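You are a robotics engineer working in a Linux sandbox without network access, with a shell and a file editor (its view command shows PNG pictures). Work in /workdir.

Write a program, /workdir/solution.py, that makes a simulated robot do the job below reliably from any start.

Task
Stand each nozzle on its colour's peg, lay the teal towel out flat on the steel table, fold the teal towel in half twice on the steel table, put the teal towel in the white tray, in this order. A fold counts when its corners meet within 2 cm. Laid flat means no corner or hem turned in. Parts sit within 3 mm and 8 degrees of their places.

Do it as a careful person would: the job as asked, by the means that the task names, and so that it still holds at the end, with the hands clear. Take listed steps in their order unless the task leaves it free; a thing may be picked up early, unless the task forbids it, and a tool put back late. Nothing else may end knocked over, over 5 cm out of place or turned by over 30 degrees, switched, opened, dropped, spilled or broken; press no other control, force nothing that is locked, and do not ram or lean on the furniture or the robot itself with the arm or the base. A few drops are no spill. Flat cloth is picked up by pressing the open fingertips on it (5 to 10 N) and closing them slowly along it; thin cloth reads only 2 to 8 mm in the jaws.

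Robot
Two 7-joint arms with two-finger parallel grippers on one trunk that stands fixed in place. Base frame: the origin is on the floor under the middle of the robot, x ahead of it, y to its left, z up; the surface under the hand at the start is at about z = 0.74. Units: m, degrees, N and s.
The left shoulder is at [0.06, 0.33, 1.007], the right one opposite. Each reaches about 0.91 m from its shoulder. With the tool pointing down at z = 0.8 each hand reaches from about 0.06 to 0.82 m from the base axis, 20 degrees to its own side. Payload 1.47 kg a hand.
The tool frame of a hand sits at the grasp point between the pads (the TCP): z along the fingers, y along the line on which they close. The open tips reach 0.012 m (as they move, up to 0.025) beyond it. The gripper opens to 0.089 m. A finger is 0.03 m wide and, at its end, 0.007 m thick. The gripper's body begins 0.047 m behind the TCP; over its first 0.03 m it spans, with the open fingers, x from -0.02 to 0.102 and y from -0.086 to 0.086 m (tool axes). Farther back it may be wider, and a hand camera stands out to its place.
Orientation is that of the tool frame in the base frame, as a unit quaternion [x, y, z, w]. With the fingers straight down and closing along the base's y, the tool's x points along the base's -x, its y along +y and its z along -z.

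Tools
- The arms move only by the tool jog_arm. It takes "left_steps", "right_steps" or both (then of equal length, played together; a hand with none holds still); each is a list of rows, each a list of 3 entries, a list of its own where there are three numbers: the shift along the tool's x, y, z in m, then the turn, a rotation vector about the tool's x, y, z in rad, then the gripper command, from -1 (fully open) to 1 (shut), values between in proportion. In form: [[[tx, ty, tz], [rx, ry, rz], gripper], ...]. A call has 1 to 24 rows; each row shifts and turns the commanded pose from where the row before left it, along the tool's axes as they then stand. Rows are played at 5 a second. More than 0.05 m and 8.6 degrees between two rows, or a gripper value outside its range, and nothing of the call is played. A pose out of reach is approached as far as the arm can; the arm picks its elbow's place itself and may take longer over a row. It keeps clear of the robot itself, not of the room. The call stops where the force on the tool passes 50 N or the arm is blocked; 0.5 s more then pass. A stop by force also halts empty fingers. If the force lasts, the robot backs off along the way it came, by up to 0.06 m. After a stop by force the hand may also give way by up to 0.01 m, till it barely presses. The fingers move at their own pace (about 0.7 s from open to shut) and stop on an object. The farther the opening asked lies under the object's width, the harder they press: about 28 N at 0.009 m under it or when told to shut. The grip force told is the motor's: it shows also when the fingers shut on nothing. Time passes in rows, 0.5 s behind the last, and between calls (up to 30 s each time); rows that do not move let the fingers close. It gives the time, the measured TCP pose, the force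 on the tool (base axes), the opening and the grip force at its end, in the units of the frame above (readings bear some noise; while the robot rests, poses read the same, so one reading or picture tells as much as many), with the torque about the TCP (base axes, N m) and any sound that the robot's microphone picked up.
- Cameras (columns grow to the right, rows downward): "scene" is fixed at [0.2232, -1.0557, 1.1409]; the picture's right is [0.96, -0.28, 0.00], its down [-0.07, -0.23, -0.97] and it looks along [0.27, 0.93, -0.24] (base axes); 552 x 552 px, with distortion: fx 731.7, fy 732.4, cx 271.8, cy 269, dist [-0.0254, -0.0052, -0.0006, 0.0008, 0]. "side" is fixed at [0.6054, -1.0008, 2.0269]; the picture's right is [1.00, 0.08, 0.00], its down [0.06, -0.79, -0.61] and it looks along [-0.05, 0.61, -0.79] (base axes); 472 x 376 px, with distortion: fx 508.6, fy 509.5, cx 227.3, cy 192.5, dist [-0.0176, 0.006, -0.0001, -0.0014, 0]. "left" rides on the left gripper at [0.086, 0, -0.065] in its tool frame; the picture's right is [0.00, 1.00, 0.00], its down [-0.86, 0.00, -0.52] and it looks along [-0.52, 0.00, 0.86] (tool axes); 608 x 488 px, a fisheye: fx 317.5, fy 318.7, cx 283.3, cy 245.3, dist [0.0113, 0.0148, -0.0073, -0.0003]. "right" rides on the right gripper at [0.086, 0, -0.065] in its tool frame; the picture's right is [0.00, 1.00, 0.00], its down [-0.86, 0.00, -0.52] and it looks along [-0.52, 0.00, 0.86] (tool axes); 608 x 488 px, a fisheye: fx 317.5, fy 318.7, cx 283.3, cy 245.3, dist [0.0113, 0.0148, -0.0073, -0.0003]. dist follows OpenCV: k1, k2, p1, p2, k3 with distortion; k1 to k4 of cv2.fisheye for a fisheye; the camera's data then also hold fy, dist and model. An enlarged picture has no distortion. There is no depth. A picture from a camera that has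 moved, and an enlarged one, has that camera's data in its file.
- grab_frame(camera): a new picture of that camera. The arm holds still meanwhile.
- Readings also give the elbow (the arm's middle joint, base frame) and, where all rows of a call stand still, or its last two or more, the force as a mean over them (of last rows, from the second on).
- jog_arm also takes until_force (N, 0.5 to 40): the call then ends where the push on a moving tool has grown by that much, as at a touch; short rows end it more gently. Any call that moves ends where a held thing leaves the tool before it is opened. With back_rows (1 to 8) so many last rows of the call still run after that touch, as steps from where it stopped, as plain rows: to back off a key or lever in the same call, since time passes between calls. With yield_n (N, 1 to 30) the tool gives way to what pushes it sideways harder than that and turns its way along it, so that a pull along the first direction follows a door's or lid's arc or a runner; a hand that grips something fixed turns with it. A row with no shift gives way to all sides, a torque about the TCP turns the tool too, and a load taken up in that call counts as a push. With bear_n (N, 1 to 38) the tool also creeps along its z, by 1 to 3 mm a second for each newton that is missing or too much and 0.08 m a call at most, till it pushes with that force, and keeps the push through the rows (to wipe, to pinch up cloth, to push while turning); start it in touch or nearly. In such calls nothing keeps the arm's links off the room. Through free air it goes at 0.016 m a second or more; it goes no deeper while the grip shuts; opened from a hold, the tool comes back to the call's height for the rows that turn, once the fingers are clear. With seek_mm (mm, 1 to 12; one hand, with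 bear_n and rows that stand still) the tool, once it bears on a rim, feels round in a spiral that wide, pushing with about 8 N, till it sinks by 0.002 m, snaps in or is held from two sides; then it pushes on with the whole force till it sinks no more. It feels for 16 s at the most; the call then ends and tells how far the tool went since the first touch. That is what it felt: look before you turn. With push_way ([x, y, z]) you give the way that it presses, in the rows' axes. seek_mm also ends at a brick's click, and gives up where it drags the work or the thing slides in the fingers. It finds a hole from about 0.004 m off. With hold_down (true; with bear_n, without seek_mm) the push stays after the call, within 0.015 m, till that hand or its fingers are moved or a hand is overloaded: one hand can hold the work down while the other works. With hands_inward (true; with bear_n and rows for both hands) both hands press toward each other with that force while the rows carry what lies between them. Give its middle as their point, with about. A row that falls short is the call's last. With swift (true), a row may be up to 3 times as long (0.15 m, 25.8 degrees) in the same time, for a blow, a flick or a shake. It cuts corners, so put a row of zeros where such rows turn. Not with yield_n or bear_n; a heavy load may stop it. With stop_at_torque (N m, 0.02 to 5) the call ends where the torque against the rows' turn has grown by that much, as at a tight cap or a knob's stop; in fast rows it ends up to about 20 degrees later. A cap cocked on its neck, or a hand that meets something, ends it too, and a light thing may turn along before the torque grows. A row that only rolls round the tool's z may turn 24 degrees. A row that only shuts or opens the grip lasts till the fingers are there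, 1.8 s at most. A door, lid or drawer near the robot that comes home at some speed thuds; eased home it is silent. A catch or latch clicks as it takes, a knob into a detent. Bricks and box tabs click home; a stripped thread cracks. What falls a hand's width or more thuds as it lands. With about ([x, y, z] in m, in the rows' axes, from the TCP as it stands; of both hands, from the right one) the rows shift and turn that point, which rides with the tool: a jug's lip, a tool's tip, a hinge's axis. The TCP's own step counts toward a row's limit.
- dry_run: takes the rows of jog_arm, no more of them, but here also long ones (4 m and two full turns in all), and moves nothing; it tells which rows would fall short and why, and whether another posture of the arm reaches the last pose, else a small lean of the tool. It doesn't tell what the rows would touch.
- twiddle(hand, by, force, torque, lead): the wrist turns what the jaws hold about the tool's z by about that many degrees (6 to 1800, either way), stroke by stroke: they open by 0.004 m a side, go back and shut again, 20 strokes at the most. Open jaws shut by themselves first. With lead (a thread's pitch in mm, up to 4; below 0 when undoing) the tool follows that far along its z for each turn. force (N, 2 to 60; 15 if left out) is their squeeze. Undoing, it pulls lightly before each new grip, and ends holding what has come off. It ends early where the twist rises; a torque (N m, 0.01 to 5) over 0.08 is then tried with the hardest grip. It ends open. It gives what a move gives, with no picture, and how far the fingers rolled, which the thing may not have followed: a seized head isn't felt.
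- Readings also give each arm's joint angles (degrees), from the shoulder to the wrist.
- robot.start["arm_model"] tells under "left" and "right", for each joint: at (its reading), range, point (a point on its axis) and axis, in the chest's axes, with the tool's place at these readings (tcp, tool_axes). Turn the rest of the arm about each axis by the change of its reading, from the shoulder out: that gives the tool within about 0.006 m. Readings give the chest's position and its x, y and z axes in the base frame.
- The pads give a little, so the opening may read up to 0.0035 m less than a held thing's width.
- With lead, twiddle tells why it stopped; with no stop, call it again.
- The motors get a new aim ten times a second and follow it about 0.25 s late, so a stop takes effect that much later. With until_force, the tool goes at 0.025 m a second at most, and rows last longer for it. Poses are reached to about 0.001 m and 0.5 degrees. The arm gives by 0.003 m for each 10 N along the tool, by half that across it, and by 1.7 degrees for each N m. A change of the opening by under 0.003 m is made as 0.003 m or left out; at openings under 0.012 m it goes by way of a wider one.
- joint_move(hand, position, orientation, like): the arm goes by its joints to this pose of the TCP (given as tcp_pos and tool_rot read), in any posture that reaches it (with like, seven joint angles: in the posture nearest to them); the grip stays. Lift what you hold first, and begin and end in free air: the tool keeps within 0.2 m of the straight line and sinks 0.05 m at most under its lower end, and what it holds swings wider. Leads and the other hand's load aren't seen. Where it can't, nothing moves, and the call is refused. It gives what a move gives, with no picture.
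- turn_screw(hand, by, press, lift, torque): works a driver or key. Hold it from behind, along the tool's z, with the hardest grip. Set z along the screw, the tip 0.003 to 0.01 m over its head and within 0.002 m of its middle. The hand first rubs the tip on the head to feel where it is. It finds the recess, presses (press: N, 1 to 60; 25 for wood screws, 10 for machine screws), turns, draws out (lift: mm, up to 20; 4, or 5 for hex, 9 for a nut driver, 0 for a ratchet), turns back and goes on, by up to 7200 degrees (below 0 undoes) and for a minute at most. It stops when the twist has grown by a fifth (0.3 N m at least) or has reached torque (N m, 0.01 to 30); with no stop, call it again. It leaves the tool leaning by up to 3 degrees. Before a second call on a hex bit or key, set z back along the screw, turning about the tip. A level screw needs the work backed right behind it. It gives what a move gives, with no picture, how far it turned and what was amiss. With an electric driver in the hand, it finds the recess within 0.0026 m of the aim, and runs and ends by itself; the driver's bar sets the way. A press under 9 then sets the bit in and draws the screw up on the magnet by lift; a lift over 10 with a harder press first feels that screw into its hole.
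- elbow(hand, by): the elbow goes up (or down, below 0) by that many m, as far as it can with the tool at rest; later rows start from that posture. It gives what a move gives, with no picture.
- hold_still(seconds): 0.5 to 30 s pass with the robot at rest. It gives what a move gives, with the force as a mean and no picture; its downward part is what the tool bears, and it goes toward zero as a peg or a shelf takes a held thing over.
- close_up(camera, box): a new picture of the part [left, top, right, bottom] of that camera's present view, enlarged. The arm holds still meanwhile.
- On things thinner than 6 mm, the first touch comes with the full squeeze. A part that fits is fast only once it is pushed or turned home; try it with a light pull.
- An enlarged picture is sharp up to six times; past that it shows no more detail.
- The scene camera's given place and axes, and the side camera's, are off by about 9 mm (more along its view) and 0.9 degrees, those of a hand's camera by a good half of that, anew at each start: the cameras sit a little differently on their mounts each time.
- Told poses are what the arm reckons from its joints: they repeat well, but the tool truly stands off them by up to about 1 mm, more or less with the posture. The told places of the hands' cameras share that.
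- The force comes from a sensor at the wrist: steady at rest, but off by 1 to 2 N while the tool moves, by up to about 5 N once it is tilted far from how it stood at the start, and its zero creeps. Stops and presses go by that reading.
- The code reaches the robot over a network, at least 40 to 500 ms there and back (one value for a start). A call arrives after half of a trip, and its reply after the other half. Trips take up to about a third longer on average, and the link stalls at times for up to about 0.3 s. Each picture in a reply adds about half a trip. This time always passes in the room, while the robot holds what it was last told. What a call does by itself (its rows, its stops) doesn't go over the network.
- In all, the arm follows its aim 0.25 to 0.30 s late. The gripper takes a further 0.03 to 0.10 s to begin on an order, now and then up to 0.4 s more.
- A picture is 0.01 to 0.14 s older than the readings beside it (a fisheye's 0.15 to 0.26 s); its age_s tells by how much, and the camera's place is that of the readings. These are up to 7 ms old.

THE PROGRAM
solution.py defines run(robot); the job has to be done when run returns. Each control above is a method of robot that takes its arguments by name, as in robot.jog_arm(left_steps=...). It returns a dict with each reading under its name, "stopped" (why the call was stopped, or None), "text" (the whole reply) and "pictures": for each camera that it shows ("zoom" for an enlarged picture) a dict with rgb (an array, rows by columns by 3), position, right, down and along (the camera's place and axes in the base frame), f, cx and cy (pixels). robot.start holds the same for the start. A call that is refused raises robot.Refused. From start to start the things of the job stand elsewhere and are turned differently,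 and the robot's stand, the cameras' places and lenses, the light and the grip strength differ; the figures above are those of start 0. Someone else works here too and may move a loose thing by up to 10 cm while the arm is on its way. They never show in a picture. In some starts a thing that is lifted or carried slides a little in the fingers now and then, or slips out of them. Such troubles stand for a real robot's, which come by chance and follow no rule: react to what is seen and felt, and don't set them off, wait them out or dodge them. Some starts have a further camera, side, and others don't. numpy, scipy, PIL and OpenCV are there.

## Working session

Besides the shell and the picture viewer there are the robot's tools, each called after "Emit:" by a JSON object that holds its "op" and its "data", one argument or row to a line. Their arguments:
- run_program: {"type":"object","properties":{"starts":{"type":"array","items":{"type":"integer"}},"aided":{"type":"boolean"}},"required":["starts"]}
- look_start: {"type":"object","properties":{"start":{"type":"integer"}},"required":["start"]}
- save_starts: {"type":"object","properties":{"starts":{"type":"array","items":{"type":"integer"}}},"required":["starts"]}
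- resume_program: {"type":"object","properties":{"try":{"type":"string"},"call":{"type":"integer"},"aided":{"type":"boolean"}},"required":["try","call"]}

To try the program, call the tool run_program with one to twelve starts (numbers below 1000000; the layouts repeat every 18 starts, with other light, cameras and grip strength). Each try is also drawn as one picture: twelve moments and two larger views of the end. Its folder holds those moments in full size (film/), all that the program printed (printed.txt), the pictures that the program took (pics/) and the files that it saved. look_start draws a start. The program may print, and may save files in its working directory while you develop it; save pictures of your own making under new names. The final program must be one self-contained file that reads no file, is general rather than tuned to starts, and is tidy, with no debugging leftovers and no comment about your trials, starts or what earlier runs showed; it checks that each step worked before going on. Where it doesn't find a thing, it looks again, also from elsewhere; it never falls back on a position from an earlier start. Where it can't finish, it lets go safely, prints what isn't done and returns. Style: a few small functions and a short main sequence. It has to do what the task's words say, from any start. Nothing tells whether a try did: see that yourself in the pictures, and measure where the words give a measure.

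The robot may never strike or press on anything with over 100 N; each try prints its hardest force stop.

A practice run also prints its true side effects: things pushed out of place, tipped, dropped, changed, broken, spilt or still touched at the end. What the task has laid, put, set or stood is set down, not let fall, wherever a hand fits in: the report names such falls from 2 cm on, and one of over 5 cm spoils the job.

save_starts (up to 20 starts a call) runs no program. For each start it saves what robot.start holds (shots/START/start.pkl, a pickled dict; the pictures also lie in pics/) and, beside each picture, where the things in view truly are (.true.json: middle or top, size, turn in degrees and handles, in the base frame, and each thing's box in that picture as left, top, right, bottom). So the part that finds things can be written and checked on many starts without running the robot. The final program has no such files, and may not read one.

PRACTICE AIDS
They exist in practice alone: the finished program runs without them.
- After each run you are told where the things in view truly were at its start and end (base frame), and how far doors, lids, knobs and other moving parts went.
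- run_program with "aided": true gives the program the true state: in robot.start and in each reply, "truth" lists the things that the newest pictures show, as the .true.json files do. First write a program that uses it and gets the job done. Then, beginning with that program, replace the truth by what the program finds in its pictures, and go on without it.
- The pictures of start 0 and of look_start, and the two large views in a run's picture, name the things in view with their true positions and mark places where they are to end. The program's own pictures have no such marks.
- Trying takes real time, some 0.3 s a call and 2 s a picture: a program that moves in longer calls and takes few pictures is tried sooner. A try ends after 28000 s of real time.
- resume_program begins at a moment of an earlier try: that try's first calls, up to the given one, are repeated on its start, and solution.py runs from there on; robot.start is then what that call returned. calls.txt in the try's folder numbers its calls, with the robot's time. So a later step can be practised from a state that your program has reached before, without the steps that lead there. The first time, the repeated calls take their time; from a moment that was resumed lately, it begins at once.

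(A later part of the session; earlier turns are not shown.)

```bash
cd /workdir/dev && cat p5_see.py p6_cloth.py
```

```text
# ---------------------------------------------------------------- seeing the towel and the tray

CELL = 0.002
GRID = np.stack(np.meshgrid(np.arange(0.2, 1.1, CELL), np.arange(-0.7, 0.7, CELL), indexing="ij"), -1)
CLOTH_Z = TABLE + 0.002
Tip = namedtuple("Tip", "place inward flaw")
Hem = namedtuple("Hem", "left right inward flaw")


def look_down(rig, bench, shift):
    """Both cameras' views of the middle of the table."""
    x, y = bench.front + 0.10 + shift[0], bench.middle + shift[1]
    rig.move({hand: [rig.pose(hand, (x, y + 0.15 * side, 1.05), yaw=180 * side, lean=(20, -8 * side), gap=OPEN)]
              for hand, side in SIDE.items()}, swift=True)
    return [rig.look(hand) for hand in HANDS]


def cloth_in(view, points):
    return view.sample(view.mask("teal").astype(np.float32), points, CLOTH_Z) > 0.5


class Towel:
    """The towel's outline on the table top, as far as all views agree on it."""

    def __init__(self, views):
        self.views = views
        seen = np.all([cloth_in(view, GRID) for view in views], 0).astype(np.uint8)
        outlines = cv2.findContours(seen, cv2.RETR_EXTERNAL, cv2.CHAIN_APPROX_NONE)[0]
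        outline = max(outlines, key=cv2.contourArea, default=np.zeros((1, 1, 2), np.int32))
        self.mask = cv2.drawContours(np.zeros_like(seen), [outline], 0, 1, cv2.FILLED)
        self.outline = GRID[outline[:, 0, 1], outline[:, 0, 0]]
        self.area = self.mask.sum() * CELL ** 2
        centre, size, turn = cv2.minAreaRect((self.outline * 1000).astype(np.float32))
        self.centre, self.size = np.array(centre) / 1000, np.sort(size)[::-1] / 1000
        self.along = heading((turn + 90 * (size[0] < size[1])) % 180)       # the long side, pointing left
        self.across = np.array([self.along[1], -self.along[0]])             # the short side, pointing away

    def covers(self, points):
        cells = np.clip(np.round((points - GRID[0, 0]) / CELL).astype(int), 0, np.array(self.mask.shape) - 1)
        return self.mask[cells[..., 0], cells[..., 1]] > 0

    def tips(self):
        """The outline's points; the flaw (degrees) is small for a square corner between straight hems."""
        ring = ndimage.gaussian_filter1d(self.outline, 0.8, axis=0, mode="wrap")
        run = np.cumsum(distance(ring, np.roll(ring, 1, 0)))
        marks = np.arange(0, run[-1], CELL)
        ring = np.stack([np.interp(marks, run, part, period=run[-1]) for part in ring.T], 1) if len(marks) else ring
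        ahead, behind = (np.array([bearing(np.roll(ring, way * count, 0) - ring) for count in (6, 12, 20)]) for way in (-1, 1))
        angles = (behind - ahead) % 360
        sharpness = angles[:2].mean(0)
        tips = []
        for i in np.flatnonzero((sharpness == ndimage.minimum_filter1d(sharpness, 21, mode="wrap")) & (angles[1] < 135)):
            bends = sum(abs(wrapped(leg[0, i] - leg[2, i])) for leg in (ahead, behind))
            flaw = np.abs(angles[:, i] - [104, 97, 94]).mean() + 0.5 * bends
            tips.append(Tip(ring[i], heading(ahead[1, i] + angles[1, i] / 2), flaw))
        return tips

    def edge(self, point, inward):
        """Where the cloth begins on the way through a point near its outline."""
        line = point + np.arange(-0.012, 0.06, 0.001)[:, None] * inward
        return line[self.covers(line).argmax()]

    def boxed(self, left, far):
        """A point of the box around the outline; `left` and `far` run from -1 to 1."""
        return self.centre + self.size / 2 * (left, far) @ [self.along, self.across]

    def bluntness(self, fars=(1, -1)):
        """By how much the outline falls short of the corners of its box."""
        return [distance(self.outline, self.boxed(left, far)).min() for left in (1, -1) for far in fars]

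    def is_open(self):
        return self.area > 0.8 * LENGTH * WIDTH

    def hem_from(self, tip, way):
        """The long hem that leaves a corner to its left (`way` 1) or right (-1), if one lies free there."""
        offsets = self.outline - tip.place
        turns = wrapped(bearing(offsets) - bearing(tip.inward) - 45 * way)
        near = (np.abs(turns) < 20) & (np.abs(np.linalg.norm(offsets, axis=1) - 0.07) < 0.04)
        if tip.flaw > 35 or near.sum() < 20:
            return None
        along, outward = heading(bearing(tip.inward) + 45 * way + np.median(turns[near]) + np.array([0, 90 * way]))
        close = offsets[np.abs(offsets @ outward) < 0.04]
        along, outward = heading(bearing(close[(close @ (along + 0.8 * outward)).argmax()]) + np.array([0, 90 * way]))
        length = (close @ along).max()
        ends = sorted([tip.place, tip.place + length * along], key=lambda end: -end[1])
        inside, outside = (self.covers(np.linspace(*ends, 20)[2:-2] + off * outward).mean() for off in (-0.02, 0.02))
        if 0.31 < length < LENGTH + 0.02 and inside > 0.9 and outside < 0.7:
            return Hem(*ends, -outward, tip.flaw + 200 * abs(length - LENGTH) + 20 * outside)
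        return None

    def long_hems(self):
        if self.is_open():
            return [Hem(self.boxed(1, far), self.boxed(-1, far), -far * self.across, 1000 * max(self.bluntness([far])))
                    for far in (1, -1)]
        return [hem for tip in self.tips() for way in (1, -1) if (hem := self.hem_from(tip, way))]


class Tray:
    """The tray, found by the thin bright line of its rim."""

    def __init__(self, view):
        level = np.log(view.sample(view.balanced.mean(-1), GRID, RIM_Z) + 0.05)
        lines = np.minimum(cv2.morphologyEx(level, cv2.MORPH_TOPHAT, np.ones((5, 5), np.uint8)), 0.15)
        lines = cv2.GaussianBlur(lines - cv2.blur(lines, (9, 9)), (0, 0), 0.8)
        score, self.centre, self.turn = max((self.match(lines, turn) for turn in np.arange(-45, 46, 1.5)),
                                            key=lambda match: match[0])
        self.found = score > 0.022
        self.score = score  #D

    @staticmethod
    def axes(turn):
        return heading(np.array([turn, turn + 90]))

    def match(self, lines, turn):
        corners = np.array([[1, 1], [1, -1], [-1, -1], [-1, 1]]) * TRAY / 2 @ self.axes(turn)
        cells = np.round((corners[:, ::-1] / CELL + 92) * 16).astype(np.int32)
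        stencil = cv2.polylines(np.zeros((185, 185), np.uint8), [cells], True, 255, 1, cv2.LINE_AA, 4).astype(np.float32)
        scores = cv2.filter2D(lines, -1, stencil / stencil.sum(), borderType=cv2.BORDER_CONSTANT)
        return scores.max(), GRID[np.unravel_index(scores.argmax(), scores.shape)], turn

    def outside(self, points):
        """How far points lie outside the rim; below 0 inside it."""
        return (np.abs((points - self.centre) @ self.axes(self.turn).T) - TRAY / 2).max(-1)


# ---------------------------------------------------------------- handling cloth

TOUCH_Z = TABLE + TIPS          # TCP height at which the fingertips meet the table
PINCH_GAP = 0.04
# `closing` and `camera` are the bearings of the jaws' line and, roughly, of the side that the camera is to be on.
# In a scoop the finger ahead along `closing` stays still, and the other sweeps the cloth's edge up against it.
Grip = namedtuple("Grip", "place closing camera scoop", defaults=(0, False))


def grip_pose(rig, hand, grip, z, gap=PINCH_GAP):
    """The pose for a grip, leaning only about the jaws' line so that both fingertips stay level."""
    need = reaching_lean(hand, (*grip.place, TOUCH_Z))
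    closing = grip.closing
    if need.any():
        closing = bearing(need) + 90 + np.clip(wrapped(closing - bearing(need) - 90, 180), -55, 55)
    yaws = SIDE[hand] * ((SIDE[hand] * (closing + 90) - 25) % 180 + np.array([25, 205]))
    yaw = max((yaw for yaw in yaws if abs(yaw) < 305), key=lambda yaw: -heading(yaw) @ heading(grip.camera))
    lean = heading(yaw) * (need @ need) / (need @ heading(yaw)) if need.any() else need
    lean = lean + 6 * grip.scoop * heading(grip.closing)
    return rig.pose(hand, grip.place - TIPS * np.sin(np.radians(lean)), z, yaw, lean, gap)


def can_pinch(bench, tray, hand, grip):
    """Whether the hand reaches the place, with its fingertips on the table and clear of the rack and the tray's rim."""
    prints = grip.place + np.array(list(itertools.product((-0.027, 0.027), (-0.015, 0.015)))) @ Tray.axes(grip.closing)
    outside = tray.outside(prints)
    return (prints[:, 0].min() > bench.front - 0.01 and np.linalg.norm(reaching_lean(hand, (*grip.place, TOUCH_Z))) < 22
            and (not tray.found or outside.min() > 0.005 or outside.max() < -0.005)
            and min(distance(prints, peg).min() for peg in bench.pegs.values()) > 0.037)


def holds(rig, hand):
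    return rig.aim[hand][6] == 0 and rig.width(hand) > 0.0007


def still_there(rig, hand, towel, place):
    patch = place + np.stack(np.meshgrid(*[np.arange(-0.04, 0.041, CELL)] * 2), -1)
    changed = np.mean(cloth_in(rig.look(hand), patch) != towel.covers(patch))
    note("  changed", hand, changed)  #D
    return changed < 0.25


def pinch(rig, towel, grips):
    """Press the open fingertips on the cloth, close them along it and lift a little; tells whether all hold."""
    above = {hand: grip_pose(rig, hand, grip, TOUCH_Z + 0.09) for hand, grip in grips.items()}
    rig.move({hand: [pose] for hand, pose in above.items()}, swift=True)
    if not all(distance(rig.place(hand), above[hand][:3]) < 0.006 and still_there(rig, hand, towel, grip.place)
               for hand, grip in grips.items()):
        return False
    rig.move({hand: [rig.pose(hand, z=TOUCH_Z + 0.03)] for hand in grips})
    for hand in grips:
        rig.go(hand, z=TOUCH_Z - 0.005, until_force=4)
    rig.move({hand: [rig.pose(hand, z=rig.aim[hand][2] - 0.0045)] for hand in grips})
    note("  press", [(rig.aim[hand].round(3), rig.force(hand)[2]) for hand in grips])  #D
    if all(rig.place(hand)[2] < TOUCH_Z + 0.016 for hand in grips):
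        rig.move({hand: [rig.pose(hand, rig.aim[hand][:2] + grip.scoop * (PINCH_GAP - gap) / 2 * heading(grip.closing), gap=gap)
                         for gap in (0.03, 0.02, 0.01, 0)] for hand, grip in grips.items()})
        rig.move({hand: [rig.pose(hand, z=rig.aim[hand][2] + 0.02)] for hand in grips}, step=0.01)
        note("  lifted", [rig.width(hand) for hand in grips])  #D
        zoom(grips)  #D
        if all(holds(rig, hand) for hand in grips):
            return True
    let_go(rig, grips)
    return False


def let_go(rig, hands, gap=0.035):
    rig.move({hand: [rig.pose(hand, gap=gap)] for hand in hands})
    rig.move({hand: [rig.pose(hand, z=max(rig.aim[hand][2] + 0.03, TOUCH_Z + 0.09))] for hand in hands})


def park(rig, bench, hand):
    rig.move({hand: [rig.pose(hand, (0.38, bench.middle + 0.37 * SIDE[hand], 1.08), yaw=180 * SIDE[hand], lean=(0, 0))]},
             swift=True)


def span_of(rig):
    return distance(rig.place("left"), rig.place("right"))


def carry(rig, span, y, stations, yaws=None, **options):
    """Move both hands abreast, `span` apart about y, through (x, height) stations; tells whether both still hold."""
    rig.move({hand: [rig.reaching(hand, (x, y + SIDE[hand] * span / 2, TOUCH_Z + height), yaw=yaws and yaws[hand])
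                     for x, height in stations] for hand in HANDS}, **options)
    return all(holds(rig, hand) for hand in HANDS)


def trail(rig, bench, hand, yaw=None):
    """Hang the towel from one pinch and draw it across the table, so that its farthest corner trails behind."""
    side = SIDE[hand]
    rig.move({OTHER[hand]: [rig.pose(OTHER[hand], z=max(rig.aim[OTHER[hand]][2], 0.9), gap=OPEN)]})
    park(rig, bench, OTHER[hand])
    rig.move({hand: [rig.pose(hand, z=min(rig.aim[hand][2] + 0.15, TOUCH_Z + 0.43)),
                     *(rig.reaching(hand, (bench.front + x, bench.middle + y * side, TOUCH_Z + height), yaw=yaw)
                       for x, y, height in ((0.15, -0.13, 0.43), (0.17, -0.01, 0.37), (0.19, 0.19, 0.18)))]})


def put_down(rig, bench, hand):
    """End a trail: lower the pinch to the table and let go of it."""
    rig.move({hand: [rig.reaching(hand, (bench.front + 0.28, bench.middle + 0.17 * SIDE[hand], TOUCH_Z + 0.02))]})
    let_go(rig, [hand])
    park(rig, bench, hand)


def set_down(rig, bench):
    """Bring whatever cloth is still held down onto the middle of the table, and let go of it."""
    hands = [hand for hand in HANDS if holds(rig, hand)]
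    if len(hands) == 2:
        carry(rig, min(span_of(rig), 0.3), bench.middle, [(bench.front + 0.2, 0.01)])
    elif hands:
        trail(rig, bench, hands[0])
        put_down(rig, bench, hands[0])
    let_go(rig, HANDS)


# ---------------------------------------------------------------- the tray

def look_at_tray(rig, bench):
    for x, y in ((0.11, -0.27), (0.16, -0.17), (0.05, -0.33)):
        rig.go("right", (bench.front + x, bench.middle + y, 1.04), yaw=-180, lean=(20, 0), gap=OPEN, swift=True)
        view = rig.look("right")
        tray = Tray(view)
        note("tray", tray.score, tray.centre, tray.turn, truth("tray"))  #D
        if tray.found:
            return tray, view
    raise Unfinished("the tray was not found")


def slide_tray(rig, bench, tray, shift, turn):
    """Take the tray by the middle of its left rim, slide it along y and turn it."""
    start, end = (tray.centre + [0, y] + TRAY[1] / 2 * heading(tray.turn + angle + 90) for y, angle in ((0, 0), (shift, turn)))
    z = TOUCH_Z + 0.01
    rig.move({"right": [grip_pose(rig, "right", Grip(start, tray.turn + 90), z + 0.07, 0.026)]}, swift=True)
    rig.go("right", z=z + 0.022)
    if rig.go("right", z=z, until_force=5) and rig.go("right", gap=0) and holds(rig, "right"):
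        rig.go("right", end, yaw=rig.aim["right"][3] + turn, until_force=8)
        bench.tray_moved += np.array([shift, turn]) * min(1, distance(start, rig.place("right")[:2]) / distance(start, end))
    note("  rim", rig.width("right"), rig.force("right"), bench.tray_moved)  #D
    let_go(rig, ["right"], 0.026)


def tray_overlap(bench, tray):
    """How far the tray reaches into the place where the towel is to be spread."""
    return tray.centre[1] + TRAY / 2 @ np.abs(Tray.axes(tray.turn)[:, 1]) - (bench.middle - LENGTH / 2 - 0.04)


def make_room(rig, bench):
    for _ in range(4):
        tray, _ = look_at_tray(rig, bench)
        if tray_overlap(bench, tray) < 0.015:
            return
        park(rig, bench, "left")
        slide_tray(rig, bench, tray, min(bench.middle - LENGTH / 2 - 0.04 - TRAY[1] / 2 - tray.centre[1], -0.002), -tray.turn)


def put_tray_back(rig, bench, towel):
    """Undo the robot's own moves of the tray, as far as the towel leaves room."""
    for _ in range(3):
        tray, _ = look_at_tray(rig, bench)
        shift = min(-bench.tray_moved[0], tray.outside(towel.outline).min() - 0.045)
        if shift < 0.012:
            return
        slide_tray(rig, bench, tray, shift, -bench.tray_moved[1])
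```

```bash
cd /workdir/dev && cat p7_spread.py p8_fold.py p9_main.py
```

```text
# ---------------------------------------------------------------- spreading the towel
# Pinches crease the cloth. They are set so that each crease runs into the cloth: one across a corner would turn it in.

LAYING = ((0, 0.26), (0.3, 0.22), (0.9, 0.035), (1, 0.005))     # (share of the way, height)


def tip_grip(tip):
    return Grip(tip.place + 0.032 * tip.inward, bearing(tip.inward) + 90, bearing(-tip.inward))


def pinch_tip(rig, towel, hand, tip):
    """Pinch a corner; gives the yaw at which the cloth leaves the jaws toward the other hand, or None."""
    if not pinch(rig, towel, {hand: tip_grip(tip)}):
        return None
    return SIDE[hand] * (270 if heading(rig.aim[hand][3]) @ tip.inward > 0 else 90)


def first_tip(bench, tray, towel, tried):
    """What looks most like a corner, or else the cloth's middle, and the hand to take it."""
    depth = ndimage.distance_transform_edt(towel.mask * (GRID[..., 0] > bench.front))
    middle = Tip(GRID[np.unravel_index(depth.argmax(), depth.shape)] - [0.032, 0], heading(0), 60)
    options = [(tip.flaw + 30 * distance(tip.place, SHOULDER[hand][:2]) + 25 * sum(distance(p, tip.place) < 0.03 for p in tried),
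                hand, tip) for tip in [*towel.tips(), middle] for hand in HANDS if can_pinch(bench, tray, hand, tip_grip(tip))]
    if not options:
        raise Unfinished("no part of the towel is within reach")
    return min(options, key=lambda option: option[0])[1:]


def take_trailing_tip(rig, bench, tray, hand):
    """Pinch the corner that trails behind the other hand; gives the yaw as pinch_tip does, or None."""
    for _ in range(3):
        rig.go(hand, (bench.front + 0.05, bench.middle + 0.12 * SIDE[hand], 1.02), yaw=180 * SIDE[hand], lean=(20, 0),
               gap=OPEN, swift=True)
        towel = Towel([rig.look(hand)])
        tips = [tip for tip in towel.tips() if can_pinch(bench, tray, hand, tip_grip(tip))
                and SIDE[hand] * (tip.place[1] - bench.middle) > -0.13]
        tip = max(tips, key=lambda tip: SIDE[hand] * tip.place[1] - 0.0007 * tip.flaw, default=None)
        plan_image("next", towel, bench, [tip.place] if tip else [])  #D
        note("next", hand, tip, tip and true_index(tip.place))  #D
        if tip is None or not holds(rig, OTHER[hand]) or distance(tip_grip(tip).place, rig.place(OTHER[hand])[:2]) < 0.19:
            return None
        if yaw := pinch_tip(rig, towel, hand, tip):
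            return yaw
    return None


def stretch(rig, bench, y, yaws):
    """Lift the towel by both pinches and draw it taut; gives their distance, or None if one let it slip."""
    span, station = max(span_of(rig) - 0.04, 0.21), [(bench.front + 0.15, 0.33)]
    rig.move({hand: [rig.pose(hand, z=max(rig.aim[hand][2], TOUCH_Z + 0.08))] for hand in HANDS})
    if carry(rig, span, y, station, yaws) and carry(rig, 0.47, y, station, until_force=2):
        note("taut", span_of(rig), rig.force("left"), rig.force("right"), rig.width("left"), rig.width("right"))  #D
        return span_of(rig)
    note("LOST in stretch", span_of(rig), rig.width("left"), rig.width("right"))  #D
    return None


def lay(rig, bench, span, y, way):
    """Draw the hanging towel down onto the table, away from the robot (`way` 1) or toward it (-1)."""
    near, far = bench.front + 0.055, min(bench.front + 0.35, 0.80)
    start, end = (near - 0.05, far) if way > 0 else (far + 0.05, near)
    stations = [(start + share * (end - start), height) for share, height in LAYING]
    return carry(rig, span, y, stations[:1]) and carry(rig, span, y, stations[1:], step=0.03)


def lay_by_diagonal(rig, bench, tray, towel, tried):
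    """Take a corner and the one that trails behind it; laid down by these two, the towel shows a long hem."""
    first, tip = first_tip(bench, tray, towel, tried)
    note("first", first, tip, true_index(tip.place))  #D
    tried.append(tip.place)
    park(rig, bench, OTHER[first])
    yaws = {first: pinch_tip(rig, towel, first, tip)}
    if not yaws[first]:
        return
    trail(rig, bench, first, yaws[first])
    yaws[OTHER[first]] = holds(rig, first) and take_trailing_tip(rig, bench, tray, OTHER[first])
    if not yaws[OTHER[first]]:
        park(rig, bench, OTHER[first])
        return put_down(rig, bench, first)
    span = stretch(rig, bench, bench.middle + 0.04, yaws)
    if not (span and lay(rig, bench, span - 0.025, bench.middle + 0.04, 1)):
        return set_down(rig, bench)
    let_go(rig, HANDS)


def hem_grips(bench, tray, towel, hem):
    """A pleat near each end of a long hem, as near as the hands can get; None if they cannot take it."""
    along, grips = unit(hem.left - hem.right), {}
    for hand, end in zip(HANDS, (hem.left, hem.right)):
        options = (Grip(towel.edge(end - SIDE[hand] * inset * along, hem.inward) + 0.02 * hem.inward, bearing(along))
                   for inset in (0.05, 0.07, 0.09))
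        if VARIANT.get("corner"): options = [tip_grip(Tip(end, unit(hem.inward - SIDE[hand] * along), 0))]  #D
        grips[hand] = next((grip for grip in options if can_pinch(bench, tray, hand, grip)), None)
    return grips if all(grips.values()) and abs(bearing(along) - 90) < 50 else None


def lay_by_hem(rig, bench, towel, grips, way):
    """Lift the towel by a long hem, lay it down with the other hem trailing and stroke the pleats out."""
    note("hem", way, [true_index(g.place) for g in grips.values()])  #D
    if not pinch(rig, towel, grips):
        return
    yaws = {hand: 180 * SIDE[hand] for hand in HANDS}
    if VARIANT.get("corner"): yaws = {hand: rig.aim[hand][3] for hand in HANDS}  #D
    span = stretch(rig, bench, bench.middle, yaws)
    if not (span and lay(rig, bench, span - 0.018, bench.middle, way)):
        return set_down(rig, bench)
    zoom(HANDS)  #D
    if VARIANT.get("corner") or VARIANT.get("plain"): return let_go(rig, HANDS)  #D
    rig.move({hand: [rig.pose(hand, rig.aim[hand][:2] + [0, SIDE[hand] * (0.005 + 0.6 * gap)], TOUCH_Z - 0.002, gap=gap)
                     for gap in (0, 0.014, 0.027, PINCH_GAP)] for hand in HANDS})
    zoom(HANDS)  #D
    let_go(rig, HANDS, PINCH_GAP)


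def lies_flat(bench, tray, towel, slack):
    """Whether the towel shows its whole size and four corners, on the bare table."""
    return (np.abs(towel.size - [LENGTH, WIDTH]).max() < 0.6 * slack and max(towel.bluntness()) < slack
            and towel.area > 0.94 * towel.size.prod() and towel.along[1] > 0.8 and towel.outline[:, 0].min() > bench.front
            and min(distance(towel.outline, peg).min() for peg in bench.pegs.values()) > 0.024
            and (not tray.found or tray.outside(towel.outline).min() > 0))


def find_towel(rig, bench):
    """The towel and the tray as both hands see them; where they see no cloth, they look from elsewhere."""
    for shift in ((0, 0), (0.12, 0), (0, 0.1), (0, -0.12)):
        views = look_down(rig, bench, shift)
        towel = Towel(views)
        if towel.area > 0.005:
            return towel, Tray(views[1])
    raise Unfinished("the towel was not found on the table")


def spread(rig, bench, held=0):
    """Lay the towel flat; `held` is its side (1 far, -1 near) that is known to be a fold rather than a hem."""
    tried, by_hem = [], 0
    for _ in range(16):
        towel, tray = find_towel(rig, bench)
        report("spread", towel, bench)  #D
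        if lies_flat(bench, tray, towel, min(0.016 + 0.003 * by_hem, 0.028)):
            return towel
        if tray.found and tray_overlap(bench, tray) > 0.03 and tray.outside(towel.outline).min() > 0.01:
            make_room(rig, bench)
            continue
        options = [(hem.flaw + 10 * (side == held), grips, side) for hem in towel.long_hems()
                   if ((side := -np.sign(hem.inward[0])) != held or towel.is_open())
                   and (grips := hem_grips(bench, tray, towel, hem))]
        if options and (by_hem < 3 or towel.is_open()):
            _, grips, held = min(options, key=lambda option: option[0])
            lay_by_hem(rig, bench, towel, grips, held)
            by_hem += 1
        else:
            lay_by_diagonal(rig, bench, tray, towel, tried)
            held, by_hem = 1, 0
    raise Unfinished("the towel could not be laid flat")


# ---------------------------------------------------------------- folding
# A fold is made by lifting the towel at its middle, so that both halves hang, and drawing it down onto the table.

def ridge_track(rig, hand, start, way, yaw, stations):
    """Poses that draw a pinched ridge along `way`, through (travel, height, lean of the hand ahead) stations."""
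    points = [(*(start + travel * way), TOUCH_Z + height) for travel, height, _ in stations]
    return [rig.pose(hand, point, yaw=yaw, lean=reaching_lean(hand, point) - tilt * way)
            for point, (_, _, tilt) in zip(points, stations)]


def fold_along(rig, bench, starts, way, yaw, stations):
    """Lift the pinched ridge, take it to {hand: start}, draw it down there and let go of it."""
    tracks = {hand: ridge_track(rig, hand, start, way, yaw * SIDE[hand], stations) for hand, start in starts.items()}
    rig.move({hand: [rig.pose(hand, z=track[0][2]), track[0]] for hand, track in tracks.items()}, step=0.03)
    if all(holds(rig, hand) for hand in starts):
        rig.move({hand: track[1:] for hand, track in tracks.items()}, step=0.02)
    if not all(holds(rig, hand) for hand in starts):
        return set_down(rig, bench)
    rig.move({hand: [rig.pose(hand, gap=0.017)] for hand in starts})
    rig.move({hand: [rig.pose(hand, rig.aim[hand][:2] + 0.022 * way, TOUCH_Z + height) for height in (0.04, 0.09)]
              for hand in starts}, step=0.025)


def fold_lengthwise(rig, bench, tray, towel):
    """Bring the long hems together, with the fold toward the robot."""
    grips = {}
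    for hand, side in SIDE.items():
        middle = np.mean([towel.edge(towel.boxed(0.75 * side, far), -far * towel.across) for far in (1, -1)], 0)
        end = towel.edge(middle + 0.125 * side * towel.size[0] * towel.along, -side * towel.along)
        options = (Grip(end - inset * side * towel.along, bearing(towel.across), 90 * side) for inset in (0.022, 0.04, 0.06))
        grips[hand] = next((grip for grip in options if can_pinch(bench, tray, hand, grip)), None)
    if all(grips.values()) and pinch(rig, towel, grips):
        x, half = max(0.53, bench.front + 0.06) + 0.185, span_of(rig) / 2
        fold_along(rig, bench, {hand: np.array([x, bench.middle + side * half]) for hand, side in SIDE.items()}, heading(180), 270,
                   [(0, 0.135, 0), (0.01, 0.12, 5), (0.09, 0.085, 14), (0.17, 0.03, 18), (0.185, 0.014, 20)])


def fold_across(rig, bench, tray, towel):
    """Bring the strip's ends together, with the fold toward the tray."""
    middle = np.mean([towel.edge(towel.boxed(side, 0.5), -side * towel.along) for side in (1, -1)], 0)
    place = middle - (towel.size[1] / 4 - VARIANT["offset"]) * towel.across      # toward the open side: the inner layer stays in
    park(rig, bench, "left")
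    if pinch(rig, towel, {"right": Grip(place, bearing(towel.along))}):
        fold_along(rig, bench, {"right": np.array([bench.front + 0.18, bench.middle + 0.185])}, heading(-90), 180,
                   [(0, 0.18, 0), (0.09, 0.15, 5), (0.18, 0.11, 15), (0.26, 0.04, 30), (0.29, 0.014, 35)])


def measures(towel, length, width, slack):
    return np.abs(towel.size - [length, width]).max() < slack and towel.area > 0.88 * towel.size.prod()


def fold_twice(rig, bench, towel):
    """Fold the flat towel, checking its outline after each fold; gives the packet, or None if a fold went wrong."""
    tray = Tray(towel.views[1])
    for fold, before, after in ((fold_lengthwise, (LENGTH, WIDTH), (LENGTH, WIDTH / 2)),
                                (fold_across, (LENGTH, WIDTH / 2), (LENGTH / 2, WIDTH / 2))):
        for _ in range(3):
            fold(rig, bench, tray, towel)
            towel, tray = find_towel(rig, bench)
            report("fold1" if fold is fold_lengthwise else "fold2", towel, bench)  #D
            if not measures(towel, *before, 0.02):
                break
        if not measures(towel, *after, VARIANT["slack"]):
            return None
    return towel


def draw_into_tray(rig, bench, tray, towel):
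    """Scoop up the packet's fold and draw the packet low over the rim, so that its layers stay stacked."""
    grip = Grip(towel.edge(towel.boxed(-1, 0), towel.along) + 0.012 * towel.along, bearing(towel.along), scoop=True)
    if not (can_pinch(bench, tray, "right", grip) and pinch(rig, towel, {"right": grip})):
        return
    way, end = heading(tray.turn - 90), min(towel.size[0] / 2, 0.103) - 0.018
    begin = min((grip.place - tray.centre) @ way + 0.02, end)
    rig.go("right", z=TOUCH_Z + 0.05, step=0.02)
    stations = [(max(begin, -0.08), 0.06, 10), (max(begin, end - 0.03), 0.045, 15), (end, 0.018, 15)]
    for pose in ridge_track(rig, "right", tray.centre, way, tray.turn - 180, stations):
        if holds(rig, "right"):
            rig.move({"right": [pose]}, step=0.017)
    let_go(rig, ["right"], 0.018)


def put_in_tray(rig, bench, towel):
    park(rig, bench, "left")
    put_tray_back(rig, bench, towel)
    for attempt in range(5):
        tray, view = look_at_tray(rig, bench)
        if attempt:
            towel = Towel([view])
            report("end", towel, bench)  #D
        if tray.outside(towel.outline).max() < 0.004 + 0.002 * attempt:
            return towel
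        if tray.outside(towel.centre) > 0:
            towel, _ = find_towel(rig, bench)
            park(rig, bench, "left")
        draw_into_tray(rig, bench, tray, towel)
    raise Unfinished("the towel could not be brought wholly into the tray")


# ---------------------------------------------------------------- the job

def spread_and_fold(rig, bench):
    """Lay the towel flat and fold it; one that comes out askew is spread and folded anew."""
    make_room(rig, bench)
    for attempt in range(4):
        if packet := fold_twice(rig, bench, spread(rig, bench, held=-bool(attempt))):
            return packet
    raise Unfinished("the towel could not be folded neatly")


def withdraw(rig, bench):
    """Put down whatever is held, and take the hands clear."""
    if bench and any(holds(rig, hand) for hand in HANDS):
        set_down(rig, bench)
    let_go(rig, HANDS)
    rig.move({hand: [HOME[hand]] for hand in HANDS}, swift=True)


def run(robot):
    choose_variant(robot)  #D
    rig, bench = Rig(robot), None
    to_do = ["nozzles on their pegs", "towel laid flat and folded twice", "towel in the tray"]
    try:
        bench = survey(rig)
        if left_over := place_nozzles(rig, bench):
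            raise Unfinished("these nozzles are not seated: " + ", ".join(left_over))
        to_do.pop(0)
        packet = spread_and_fold(rig, bench)
        to_do.pop(0)
        put_in_tray(rig, bench, packet)
        to_do.pop(0)
    except (Unfinished, robot.Refused) as reason:
        print(f"Stopped, as {reason}. Not done: {'; '.join(to_do)}.")
    withdraw(rig, bench)
    if not to_do:
        print("Done.")
```

```bash
cd /workdir/dev && cat build.py dbg.py fake.py e12.py r0.py rs.py sm.py show.py
```

```text
import sys, glob, re
final = '--final' in sys.argv
extra = [a for a in sys.argv[1:] if a.endswith('.py')]
src = ''.join(open(f).read() for f in sorted(glob.glob('/workdir/dev/p[0-9]*.py')))
if final:
    src = ''.join(l for l in src.splitlines(True) if not l.rstrip().endswith('#D')).rstrip() + '\n'
else:
    src += ''.join('\n' + open(f).read() for f in extra)
    if 'def run(' not in src: src += '\ndef run(robot): pass\n'
    src += '\n' + open('/workdir/dev/dbg.py').read()
    open('/workdir/dev/sol.py', 'w').write(src)
if '--lib' not in sys.argv: open('/workdir/solution.py', 'w').write(src)
compile(src, 's', 'exec')
import time as _time, pickle as _pickle
_LOG = []
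_T0 = _time.time()
_ROB = None
def _fmt(a):
    if isinstance(a, (float, np.floating)): return f"{a:.4f}".rstrip("0")
    if isinstance(a, np.ndarray) and a.dtype.kind == "f": return str(np.round(a, 4).tolist()).replace(" ", "")
    if isinstance(a, dict): return "{" + " ".join(f"{k}:{_fmt(v)}" for k, v in a.items()) + "}"
    if isinstance(a, (list, tuple)): return "[" + ",".join(_fmt(v) for v in a) + "]"
    return str(a)
def note(*a):
    if _ROB is None: print(*map(_fmt, a)); return
    with open("log.txt", "a") as f: f.write(f"[{_ROB.n} {_ROB.last.get('clock', 0):.0f}s] " + " ".join(map(_fmt, a)) + "\n")
def truth(name):
    for t in (_ROB.last.get("truth") or [] if _ROB else []):
        if name in t["name"]: return t
def tt():
    t = truth("towel")
    return t and (t["own_corners"], t["lies_open"])
def peek(*cams):
    for c in cams:
        if c in _ROB.start["pictures"] or c == "scene": _ROB.grab_frame(camera=c)
def dump(tag, obj):
    if _ROB is not None: _pickle.dump(obj, open(f"d{_ROB.n:03d}_{tag}.pkl", "wb"))
def dimg(tag, img):
    if _ROB is not None: cv2.imwrite(f"d{_ROB.n:03d}_{tag}.png", img)
class _Spy:
    def __init__(s, robot):
        s.robot, s.start, s.Refused, s.n, s.last = robot, robot.start, robot.Refused, 0, dict(robot.start)
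    def __getattr__(s, name):
        def f(**k):
            r = getattr(s.robot, name)(**k)
            s.n += 1; s.last.update(r)
            with open("trace.txt", "a") as o:
                t = truth("towel")
                o.write(f"{s.n} {name} t={s.last['clock']} w={_time.time()-_T0:.0f} " + _fmt({a: (len(b) if a.endswith('steps') else b) for a, b in k.items()}) + " " + " ".join(f"{h[0]}:{s.last[h+'_tcp_pos']} F{s.last[h+'_wrist_force']} g{s.last[h+'_grip_width']}/{s.last[h+'_grasp_force']} e{s.last[h+'_elbow']} q{s.last[h+'_joint angles']}".replace(", ", ",") for h in HANDS if h + "_steps" in k or k.get("hand") == h) + (f" T{t['own_corners']} {t['lies_open']}".replace(", ", ",") if t and name == "grab_frame" else "") + (f" STOP {r['stopped']}" if r.get("stopped") else "") + "".join(" | " + l for l in r["text"].split("\n") if not l.startswith(("left_", "right_", "chest", "clock", "left joints allow", "right joints allow")) and name not in ("grab_frame", "close_up")) + "\n")
            if name in ("grab_frame", "close_up") and s.last.get("truth"):
                with open("truths.txt", "a") as o: o.write(repr((s.n, s.last["truth"])) + "\n")
            return r
        return f
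_run = run
def run(robot):
    global _ROB
    _ROB = _Spy(robot)
    _run(_ROB)
def plan_image(tag, towel, bench, marks=()):
    sel = (slice(int((bench.front - 0.25) / CELL), int((bench.front + 0.22) / CELL)), slice(int((bench.middle + 0.4 - 0.25 * (tag == "end")) / CELL), int((bench.middle + 1.0 - 0.25 * (tag == "end")) / CELL)))
    g = cv2.resize(GRID[sel].astype(np.float32), None, fx=1.5, fy=1.5)[::-1, ::-1].copy()
    v = towel.views[0]
    im = np.clip(v.sample(v.balanced, g, CLOTH_Z) * 170, 0, 255).astype(np.uint8)[:, :, ::-1].copy()
    px = lambda p: tuple(int(round(a)) for a in ((g[0, 0] - p[:2]) / (CELL / 1.5))[::-1])
    for p in towel.outline[::3]: cv2.circle(im, px(p), 0, (0, 255, 255), -1)
    t = tt()
    for i, k in enumerate(t[0] if t else []):
        cv2.circle(im, px(np.array(k)), 2, (0, 0, 255), -1); cv2.putText(im, str(i), px(np.array(k)), 0, 0.5, (0, 0, 255), 1)
    for p in marks: cv2.circle(im, px(np.array(p)), 6, (255, 0, 0), 1)
    dimg(tag, im)
ZOOM = [False]
def zoom(hands, size=70):
    if not ZOOM[0]: return
    for hand in hands:
        if ZOOM[0] is not True and hand != ZOOM[0]: continue
        p = _ROB.last["pictures"].get(hand) if 0 else _ROB.start["pictures"][hand]
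        cx, cy = p["cx"], p["cy"] + 35
        _ROB.close_up(camera=hand, box=[int(cx - size), int(cy - size), int(cx + size), int(cy + size)])
def flatness():
    c = np.array(tt()[0]); d = lambda i, j: round(float(distance(c[i], c[j])) * 1000)
    return f"sides {d(0,1)} {d(2,3)} | {d(1,2)} {d(0,3)} | {d(0,2)} {d(1,3)} z{((c[:,2]-0.74)*1000).round().astype(int).tolist()} open {tt()[1]}"
VARIANT = {"offset": 0.02, "slack": 0.03}
def choose_variant(robot):
    seed = int(abs(robot.start["left_tcp_pos"][0]) * 1e4) + int(abs(robot.start["right_tcp_pos"][0]) * 1e4)
    VARIANT["offset"] = (0.015, 0.028)[seed % 2]
    note("VARIANT", VARIANT)
def true_index(place):
    t = tt()
    if not t: return None
    d = distance(np.array(t[0])[:, :2], place); return int(d.argmin()), round(float(d.min()), 3)
def report(tag, towel, bench):
    note(tag.upper(), flatness() if tt() else "", "| size", towel.size.round(3), "fill", round(towel.area / max(towel.size.prod(), 1e-6), 3), "blunt", (np.array(towel.bluntness()) * 1000).round().astype(int).tolist(), "flaws", [int(t.flaw) for t in towel.tips()])
    plan_image(tag, towel, bench)
    if tag != "spread" and tt(): note("   corners", tt()[0])
"""A kinematic stand-in for the robot, to catch coding errors before a slow run."""
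import pickle,sys,os,numpy as np,cv2
from scipy.spatial.transform import Rotation as R
import sol
from sol import *
import time; time.sleep=lambda s:None
class Fake:
    class Refused(Exception): pass
    def __init__(s,shapes):
        s.start=pickle.load(open('/workdir/shots/0/start.pkl','rb')); s.r={k:v for k,v in s.start.items() if k not in('pictures','truth')}
        s.shapes=shapes; s.k=0; s.n=0; s.was=False; s.tray=np.array([0.615,-0.405])
    def reply(s,**k):
        s.n+=1
        if s.n>3000: raise SystemExit('too many calls')
        return dict(s.r,**dict(dict(stopped=None,text='',pictures={}),**k))
    def jog_arm(s,**k):
        stopped=None
        for h in HANDS:
            rows=k.get(h+'_steps',[]); assert len(rows)<=24
            p=np.array(s.r[h+'_tcp_pos']); q=R.from_quat(s.r[h+'_tool_rot'])
            for t,w,g in rows:
                m=3 if k.get('swift') else 1
                assert np.linalg.norm(t)<=0.05*m and np.degrees(np.linalg.norm(w))<=8.6*m,(t,w)
                p=p+q.apply(t); q=q*R.from_rotvec(w); old=s.r[h+'_grip_width']; s.r[h+'_grip_width']=max((1-g)/2*OPEN,0.002)
                if old<0.003 and s.r[h+'_grip_width']>0.003: s.was=True
                if k.get('until_force')==2 and abs(p[1]+0.06)>s.span/2: stopped='force'; break
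            if rows and p[2]<TOUCH_Z and 'until_force' in k: p[2]=TOUCH_Z+0.002; stopped='force'
            s.r[h+'_tcp_pos']=p.tolist(); s.r[h+'_tool_rot']=q.as_quat().tolist()
        return s.reply(stopped=stopped)
    span=0.43
    def __getattr__(s,name): return lambda **k:s.reply()
    def grab_frame(s,camera):
        if camera=='scene': return s.reply()
        if s.was: s.k=min(s.k+1,len(s.shapes)-1); s.was=False
        p=dict(s.start['pictures'][camera]); q=R.from_quat(s.r[camera+'_tool_rot'])
        p.update(position=np.array(s.r[camera+'_tcp_pos'])+q.apply([0.086,0,-0.065]),right=q.apply([0,1,0]),down=q.apply([-0.857,0,-0.515]),along=q.apply([-0.515,0,0.857]))
        v=View(p,np.zeros(6)); h,w=p['rgb'].shape[:2]; px=np.stack(np.meshgrid(np.arange(w),np.arange(h)),-1)
        g=v.on_plane(px,TABLE+0.002); im=np.full((h,w,3),170,np.uint8)
        top=np.zeros((1200,1600),np.uint8); cv2.fillPoly(top,[((np.array(s.shapes[s.k])+[0,0.8])*1000)[:,::-1].astype(np.int32)],1)
        g2=v.on_plane(px,RIM_Z); im[abs((abs(g2-s.tray)-TRAY/2).max(-1))<0.002]=230
        im[cv2.remap(top,((g[...,1]+0.8)*1000).astype(np.float32),(g[...,0]*1000).astype(np.float32),cv2.INTER_NEAREST)>0]=(20,110,108)
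        p['rgb']=im
        return s.reply(pictures={camera:p})
class B: pass
def bench():
    b=Bench.__new__(Bench); b.pegs=dict(zip(COLOURS,np.array([[0.59,0.336-0.054*i] for i in range(4)]))); b.rack=np.array([0.59,0.255]); b.front=0.448; b.wall=0.5; b.middle=-0.0615; return b
def rect(x0,x1,y0,y1): return [(x0,y0),(x1,y0),(x1,y1),(x0,y1)]
heap=[(0.55,-0.1),(0.62,-0.16),(0.7,-0.1),(0.7,0.02),(0.6,0.05)]
tri=[(0.72,0.16),(0.72,-0.28),(0.51,-0.14)]
flat=rect(0.48,0.75,-0.254,0.131); strip=rect(0.48,0.615,-0.254,0.131); packet=rect(0.48,0.615,-0.06,0.131)
if __name__=='__main__':
    os.makedirs('/tmp/f',exist_ok=True); os.chdir('/tmp/f'); open('log.txt','w')
    sol.survey=lambda rig:(turn_cameras_outward(rig),bench())[1]; sol.place_nozzles=lambda *a:None; sol.Rig.tuck_elbow=lambda *a:None
    sol.run(Fake(eval(sys.argv[1])))
    os.system("grep -v -e changed -e press -e lifted log.txt | cut -c1-130 | tail -%s"%(sys.argv[2] if len(sys.argv)>2 else 30))
def run(robot):
    rig, bench = resumed(robot)
    make_room(rig, bench)
    ZOOM[0] = "left"
    for side, v in ((1, {}), (-1, {"corner": 1}), (1, {"plain": 1})):
        VARIANT.pop("corner", 0); VARIANT.pop("plain", 0); VARIANT.update(v)
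        towel, tray = find_towel(rig, bench); report("flat", towel, bench)
        hem = towel.long_hems()[side < 0]
        lay_by_hem(rig, bench, towel, hem_grips(bench, tray, towel, hem), side)
    towel, tray = find_towel(rig, bench); report("flat", towel, bench)

def resumed(robot):
    robot.start.setdefault("arm_model", {'left': {'at': [24.17, -20.43, -4.53, 128.89, -1.66, 71.51, -159.61], 'range': [[-175.0, 175.0], [-116.0, 118.0], [-175.0, 175.0], [-3.0, 181.0], [-175.0, 175.0], [-95.0, 178.0], [-175.0, 175.0]], 'point': [[0.06, 0.33, 0.0], [0.06, 0.33, 0.0], [-0.0333, 0.3719, 0.2746], [0.0131, 0.3556, 0.2928], [0.3413, 0.2356, 0.2576], [0.3413, 0.2356, 0.2576], [0.4124, 0.2091, 0.1606]], 'axis': [[0.0, 0.0, -1.0], [0.4095, 0.9123, 0.0], [0.3185, -0.143, -0.9371], [0.3406, 0.9398, -0.0276], [-0.8885, 0.3314, 0.3174], [0.3494, 0.937, -0.0001], [0.0003, 0.0, 1.0]], 'slides': [False, False, False, False, False, False, False], 'tcp': [0.4124, 0.2091, 0.0108], 'tool_axes': [[-1.0, 0.001, 0.0003], [0.001, 1.0, 0.0], [-0.0003, 0.0, -1.0]]}, 'right': {'at': [56.28, -10.84, -26.35, 111.88, -4.97, 77.87, -148.82], 'range': [[-175.0, 175.0], [-116.0, 118.0], [-175.0, 175.0], [-3.0, 181.0], [-175.0, 175.0], [-95.0, 178.0], [-175.0, 175.0]], 'point': [[0.06, -0.33, 0.0], [0.06, -0.33, 0.0], [0.0294, -0.3758, 0.2878], [0.0745, -0.3503, 0.2966], [0.3777, -0.1733, 0.3003], [0.3777, -0.1733, 0.3003], [0.4427, -0.1338, 0.2034]], 'axis': [[0.0, 0.0, 1.0], [-0.8317, 0.5552, 0.0], [-0.1044, -0.1564, 0.9822], [-0.5033, 0.8601, 0.0835], [0.8349, 0.5089, -0.2096], [-0.5207, 0.8538, -0.0012], [0.0011, -0.0008, -1.0]], 'slides': [False, False, False, False, False, False, False], 'tcp': [0.4428, -0.1339, 0.0536], 'tool_axes': [[-1.0, -0.0034, -0.0011], [-0.0034, 1.0, -0.0008], [0.0011, -0.0008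, -1.0]]}})
    robot.start.setdefault("chest position", [0.0, 0.0, 1.0071])
    robot.start["pictures"] = {'left': {'cx': 283.3, 'cy': 245.3}, 'right': {'cx': 283.3, 'cy': 245.3}}
    rig = Rig(robot)
    rig.fix = dict(left=np.array([0.0036574, 0.0014131, 0.0005748, 0.0112619, -0.0070363, -0.0018150999999999998]), right=np.array([0.0030522, -0.0008184, 0.0001728, -0.0006383, -0.011139, 0.009428599999999999]))
    bench = Bench.__new__(Bench)
    pegs = np.array([[0.5398, 0.336], [0.5395, 0.2819], [0.5394, 0.2278], [0.5392, 0.1737]])
    bench.pegs, bench.rack = dict(zip(COLOURS, pegs)), pegs.mean(0)
    bench.front, bench.middle = bench.rack[0] - 0.142, pegs[:, 1].min() - 0.06 - LENGTH / 2
    bench.tray_moved = np.array([-0.04, 0])
    rig.wall = bench.wall = bench.rack[1] + 0.245
    return rig, bench
"""rs.py RUN: writes r0.py, the state that a resumed program lacks."""
import sys,re,pickle,json,numpy as np
from off import *
d='/workdir/runs/'+sys.argv[1]
st=pickle.load(open('/workdir/shots/0/start.pkl','rb'))
model=json.loads(json.dumps(st['arm_model'],default=lambda a:np.asarray(a).tolist()))
fx=fixes(d); log=open(d+'/log.txt').read()
pegs=np.array(eval(re.search(r'pegs (\[.*?\])',log).group(1))).reshape(4,2)
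cams={h:{k:v for k,v in json.load(open(pics(d,'*'+h)[0][:-4]+'.json')).items() if k in('cx','cy')} for h in('left','right')}
open('r0.py','w').write(f'''
def resumed(robot):
    robot.start.setdefault("arm_model", {model!r})
    robot.start.setdefault("chest position", [0.0, 0.0, 1.0071])
    robot.start["pictures"] = {cams!r}
    rig = Rig(robot)
    rig.fix = dict(left=np.array({fx['left'].tolist()}), right=np.array({fx['right'].tolist()}))
    bench = Bench.__new__(Bench)
    pegs = np.array({pegs.tolist()})
    bench.pegs, bench.rack = dict(zip(COLOURS, pegs)), pegs.mean(0)
    bench.front, bench.middle = bench.rack[0] - 0.142, pegs[:, 1].min() - 0.06 - LENGTH / 2
    bench.tray_moved = np.array({sys.argv[2] if len(sys.argv)>2 else '[0., 0]'})
    rig.wall = bench.wall = bench.rack[1] + 0.245
    return rig, bench
''')
import sys,re,glob
for d in sorted(glob.glob(f'/workdir/runs/{sys.argv[1]}')):
    out='== '+d.split('/')[-1]
    for l in open(d+'/log.txt'):
        n,l=re.match(r'\[(\d+) \d+s\] *(.*)',l).groups(); w=l.split()
        if w[0] in('SPREAD','FOLD1','FOLD2','END','REFOLD1','PACKET'):
            o=re.search(r'open ([\d.]+)',l); out+=f"\n{n}:{w[0][:6].replace('SPREAD','')} {o and o.group(1)}"
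            if len(sys.argv)>2 and (not o or float(o.group(1))>0.8 or w[0]!='SPREAD'): out+=' '+re.sub(r'open [\d.]+ |size |fill [\d.]+ | flaws.*|sides ','',l[len(w[0]):].replace(', ',','))
        elif w[0]=='first': out+=f" first{w[1][0].upper()}{w[-1]}"
        elif w[0]=='hem': out+=f" HEM{w[1][:-1]}{' flip' if w[2]=='True' else ''} {w[3]} {w[4]}"
        elif w[0]=='next': out+=f" >{w[1][0].upper()}{w[-1].replace('0.0','.0')}"
        elif w[0]=='changed' and float(w[2])>0.25: out+=f" chg{w[2][:4]}"
        elif w[0]=='lifted': out+=' w'+'/'.join(f"{float(x)*1000:.1f}" for x in w[1].strip('[]').split(','))
        elif w[0]=='taut': out+=f" T{w[1][:5]}"
        elif w[0]=='LOST': out+=f" LOST{w[3][:4]}"
        elif w[0] in('MISS','caught'): out+=f" {w[0]}{n}"
        elif w[0]=='VARIANT': out+=l[7:]
    print(out)
import sys,glob,cv2,os
from view import mont
d=sorted(glob.glob('/workdir/runs/*'))[-1] if len(sys.argv)<2 or sys.argv[1]=='-' else '/workdir/runs/'+sys.argv[1]
os.system(f"grep -v -e changed -e SPREAD -e press {d}/log.txt | cut -c1-170")
ims=[cv2.imread(f) for f in sorted(glob.glob(d+'/d*.png'))[1:]]+[cv2.imread(f)[130:470,100:500] for f in sorted(glob.glob(d+'/pics/*scene.png')) if '/000' not in f]+[cv2.imread(f) for f in sorted(glob.glob(d+'/pics/*zoom.png'))]
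w=int(sys.argv[2]) if len(sys.argv)>2 else 300
mont(ims,w=w,h=int(w*0.85),cols=1600//w)
```

```bash
cd /workdir/dev && sed -i 's/b.middle=-0.0615; return b/b.middle=-0.0785; b.tray_moved=np.zeros(2); return b/; s/sol.place_nozzles=lambda \*a:None/sol.place_nozzles=lambda *a:[]/' fake.py && python3 build.py --lib && python3 fake.py "[heap,heap,tri,flat,strip,packet]" 14; python3 build.py r0.py e12.py
```

```text
[347 0s] SPREAD  | size [0.19,0.134] fill 1.015 blunt [0,2,2,2] flaws [7,7,6,8]
[347 0s] first right [[0.6134,-0.0575],[-0.7069,0.7073],7.0186] None
[360 0s] next left [[0.4805,0.1293],[0.7177,-0.6964],6.5048] None
[370 0s] taut 0.47 [0.0,0.0,0.0] [0.0,0.0,0.0] 0.002 0.002
[377 0s] SPREAD  | size [0.19,0.134] fill 1.015 blunt [0,2,2,2] flaws [7,7,6,7]
[377 0s] first left [[0.516,0.008],[1.0,0.0],60] None
[391 0s] next right [[0.6136,-0.0591],[-0.7139,0.7003],6.7594] None
[399 0s] SPREAD  | size [0.19,0.134] fill 1.015 blunt [0,2,2,2] flaws [7,6,6,8]
[399 0s] first left [[0.4812,0.1286],[0.7314,-0.6819],8.1766] None
[413 0s] next right [[0.6136,-0.0591],[-0.7139,0.7003],6.7594] None
[421 0s] SPREAD  | size [0.19,0.134] fill 1.015 blunt [0,2,2,2] flaws [7,7,6,8]
[421 0s] first right [[0.4809,-0.0576],[0.7282,0.6854],7.1203] None
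[434 0s] next left [[0.6136,0.129],[-0.7164,-0.6976],6.1335] None
[444 0s] taut 0.4454 [0.0,0.0,0.0] [0.0,0.0,0.0] 0.002 0.002
Stopped, as the towel could not be laid flat. Not done: towel laid flat and folded twice; towel in the tray.
```

Emit:
{"op": "resume_program", "data": {
  "try": "011_start48",
  "call": 221,
  "aided": true
}}

```text
start 48: the program ran to its end; ended at 515 s after 74 calls; force stops 0; side effects: dr tray was pushed out of place; picture: runs/018_start48/film.png
truly, at the start (base frame, m): red flow nozzle middle [0.455, 0.234, 0.762], turned 134.0 degrees; yellow flow nozzle middle [0.642, 0.106, 0.762], turned -38.0 degrees; green flow nozzle middle [0.424, 0.175, 0.762], turned 94.0 degrees; blue flow nozzle middle [0.455, 0.443, 0.762], turned 1.0 degrees; teal towel middle [0.579, -0.08, 0.759], its own corners [[0.523, -0.075, 0.741], [0.494, -0.21, 0.741], [0.586, -0.177, 0.758], [0.718, 0.019, 0.741]], 37% lying open; steel table top [0.685, -0.05, 0.74], turned -90.0 degrees; white tray top [0.565, -0.365, 0.744], turned -90.0 degrees
truly, at the end (base frame, m): red flow nozzle middle [0.539, 0.336, 0.772], turned 135.0 degrees; yellow flow nozzle middle [0.539, 0.282, 0.772], turned -38.0 degrees; green flow nozzle middle [0.54, 0.228, 0.772], turned 95.0 degrees; blue flow nozzle middle [0.54, 0.174, 0.772], turned 1.0 degrees; teal towel middle [0.632, -0.081, 0.743], its own corners [[0.496, -0.277, 0.741], [0.733, -0.226, 0.741], [0.769, 0.065, 0.741], [0.542, 0.076, 0.741]], 89% lying open; steel table top [0.685, -0.05, 0.74], turned -90.0 degrees; white tray top [0.565, -0.43, 0.744], turned -90.0 degrees; white tray middle [0.565, -0.43, 0.752], turned -90.0 degrees; bench multimeter range knob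 middle [0.579, -0.638, 0.949], turned to 0.0 degrees (shut 0.0, open 180.0)
truly, parts that move: bench multimeter range knob turns from 0 (shut) to 180 (open) degrees: 0 at the start, 0 to 0 on the way, 0 at the end
```

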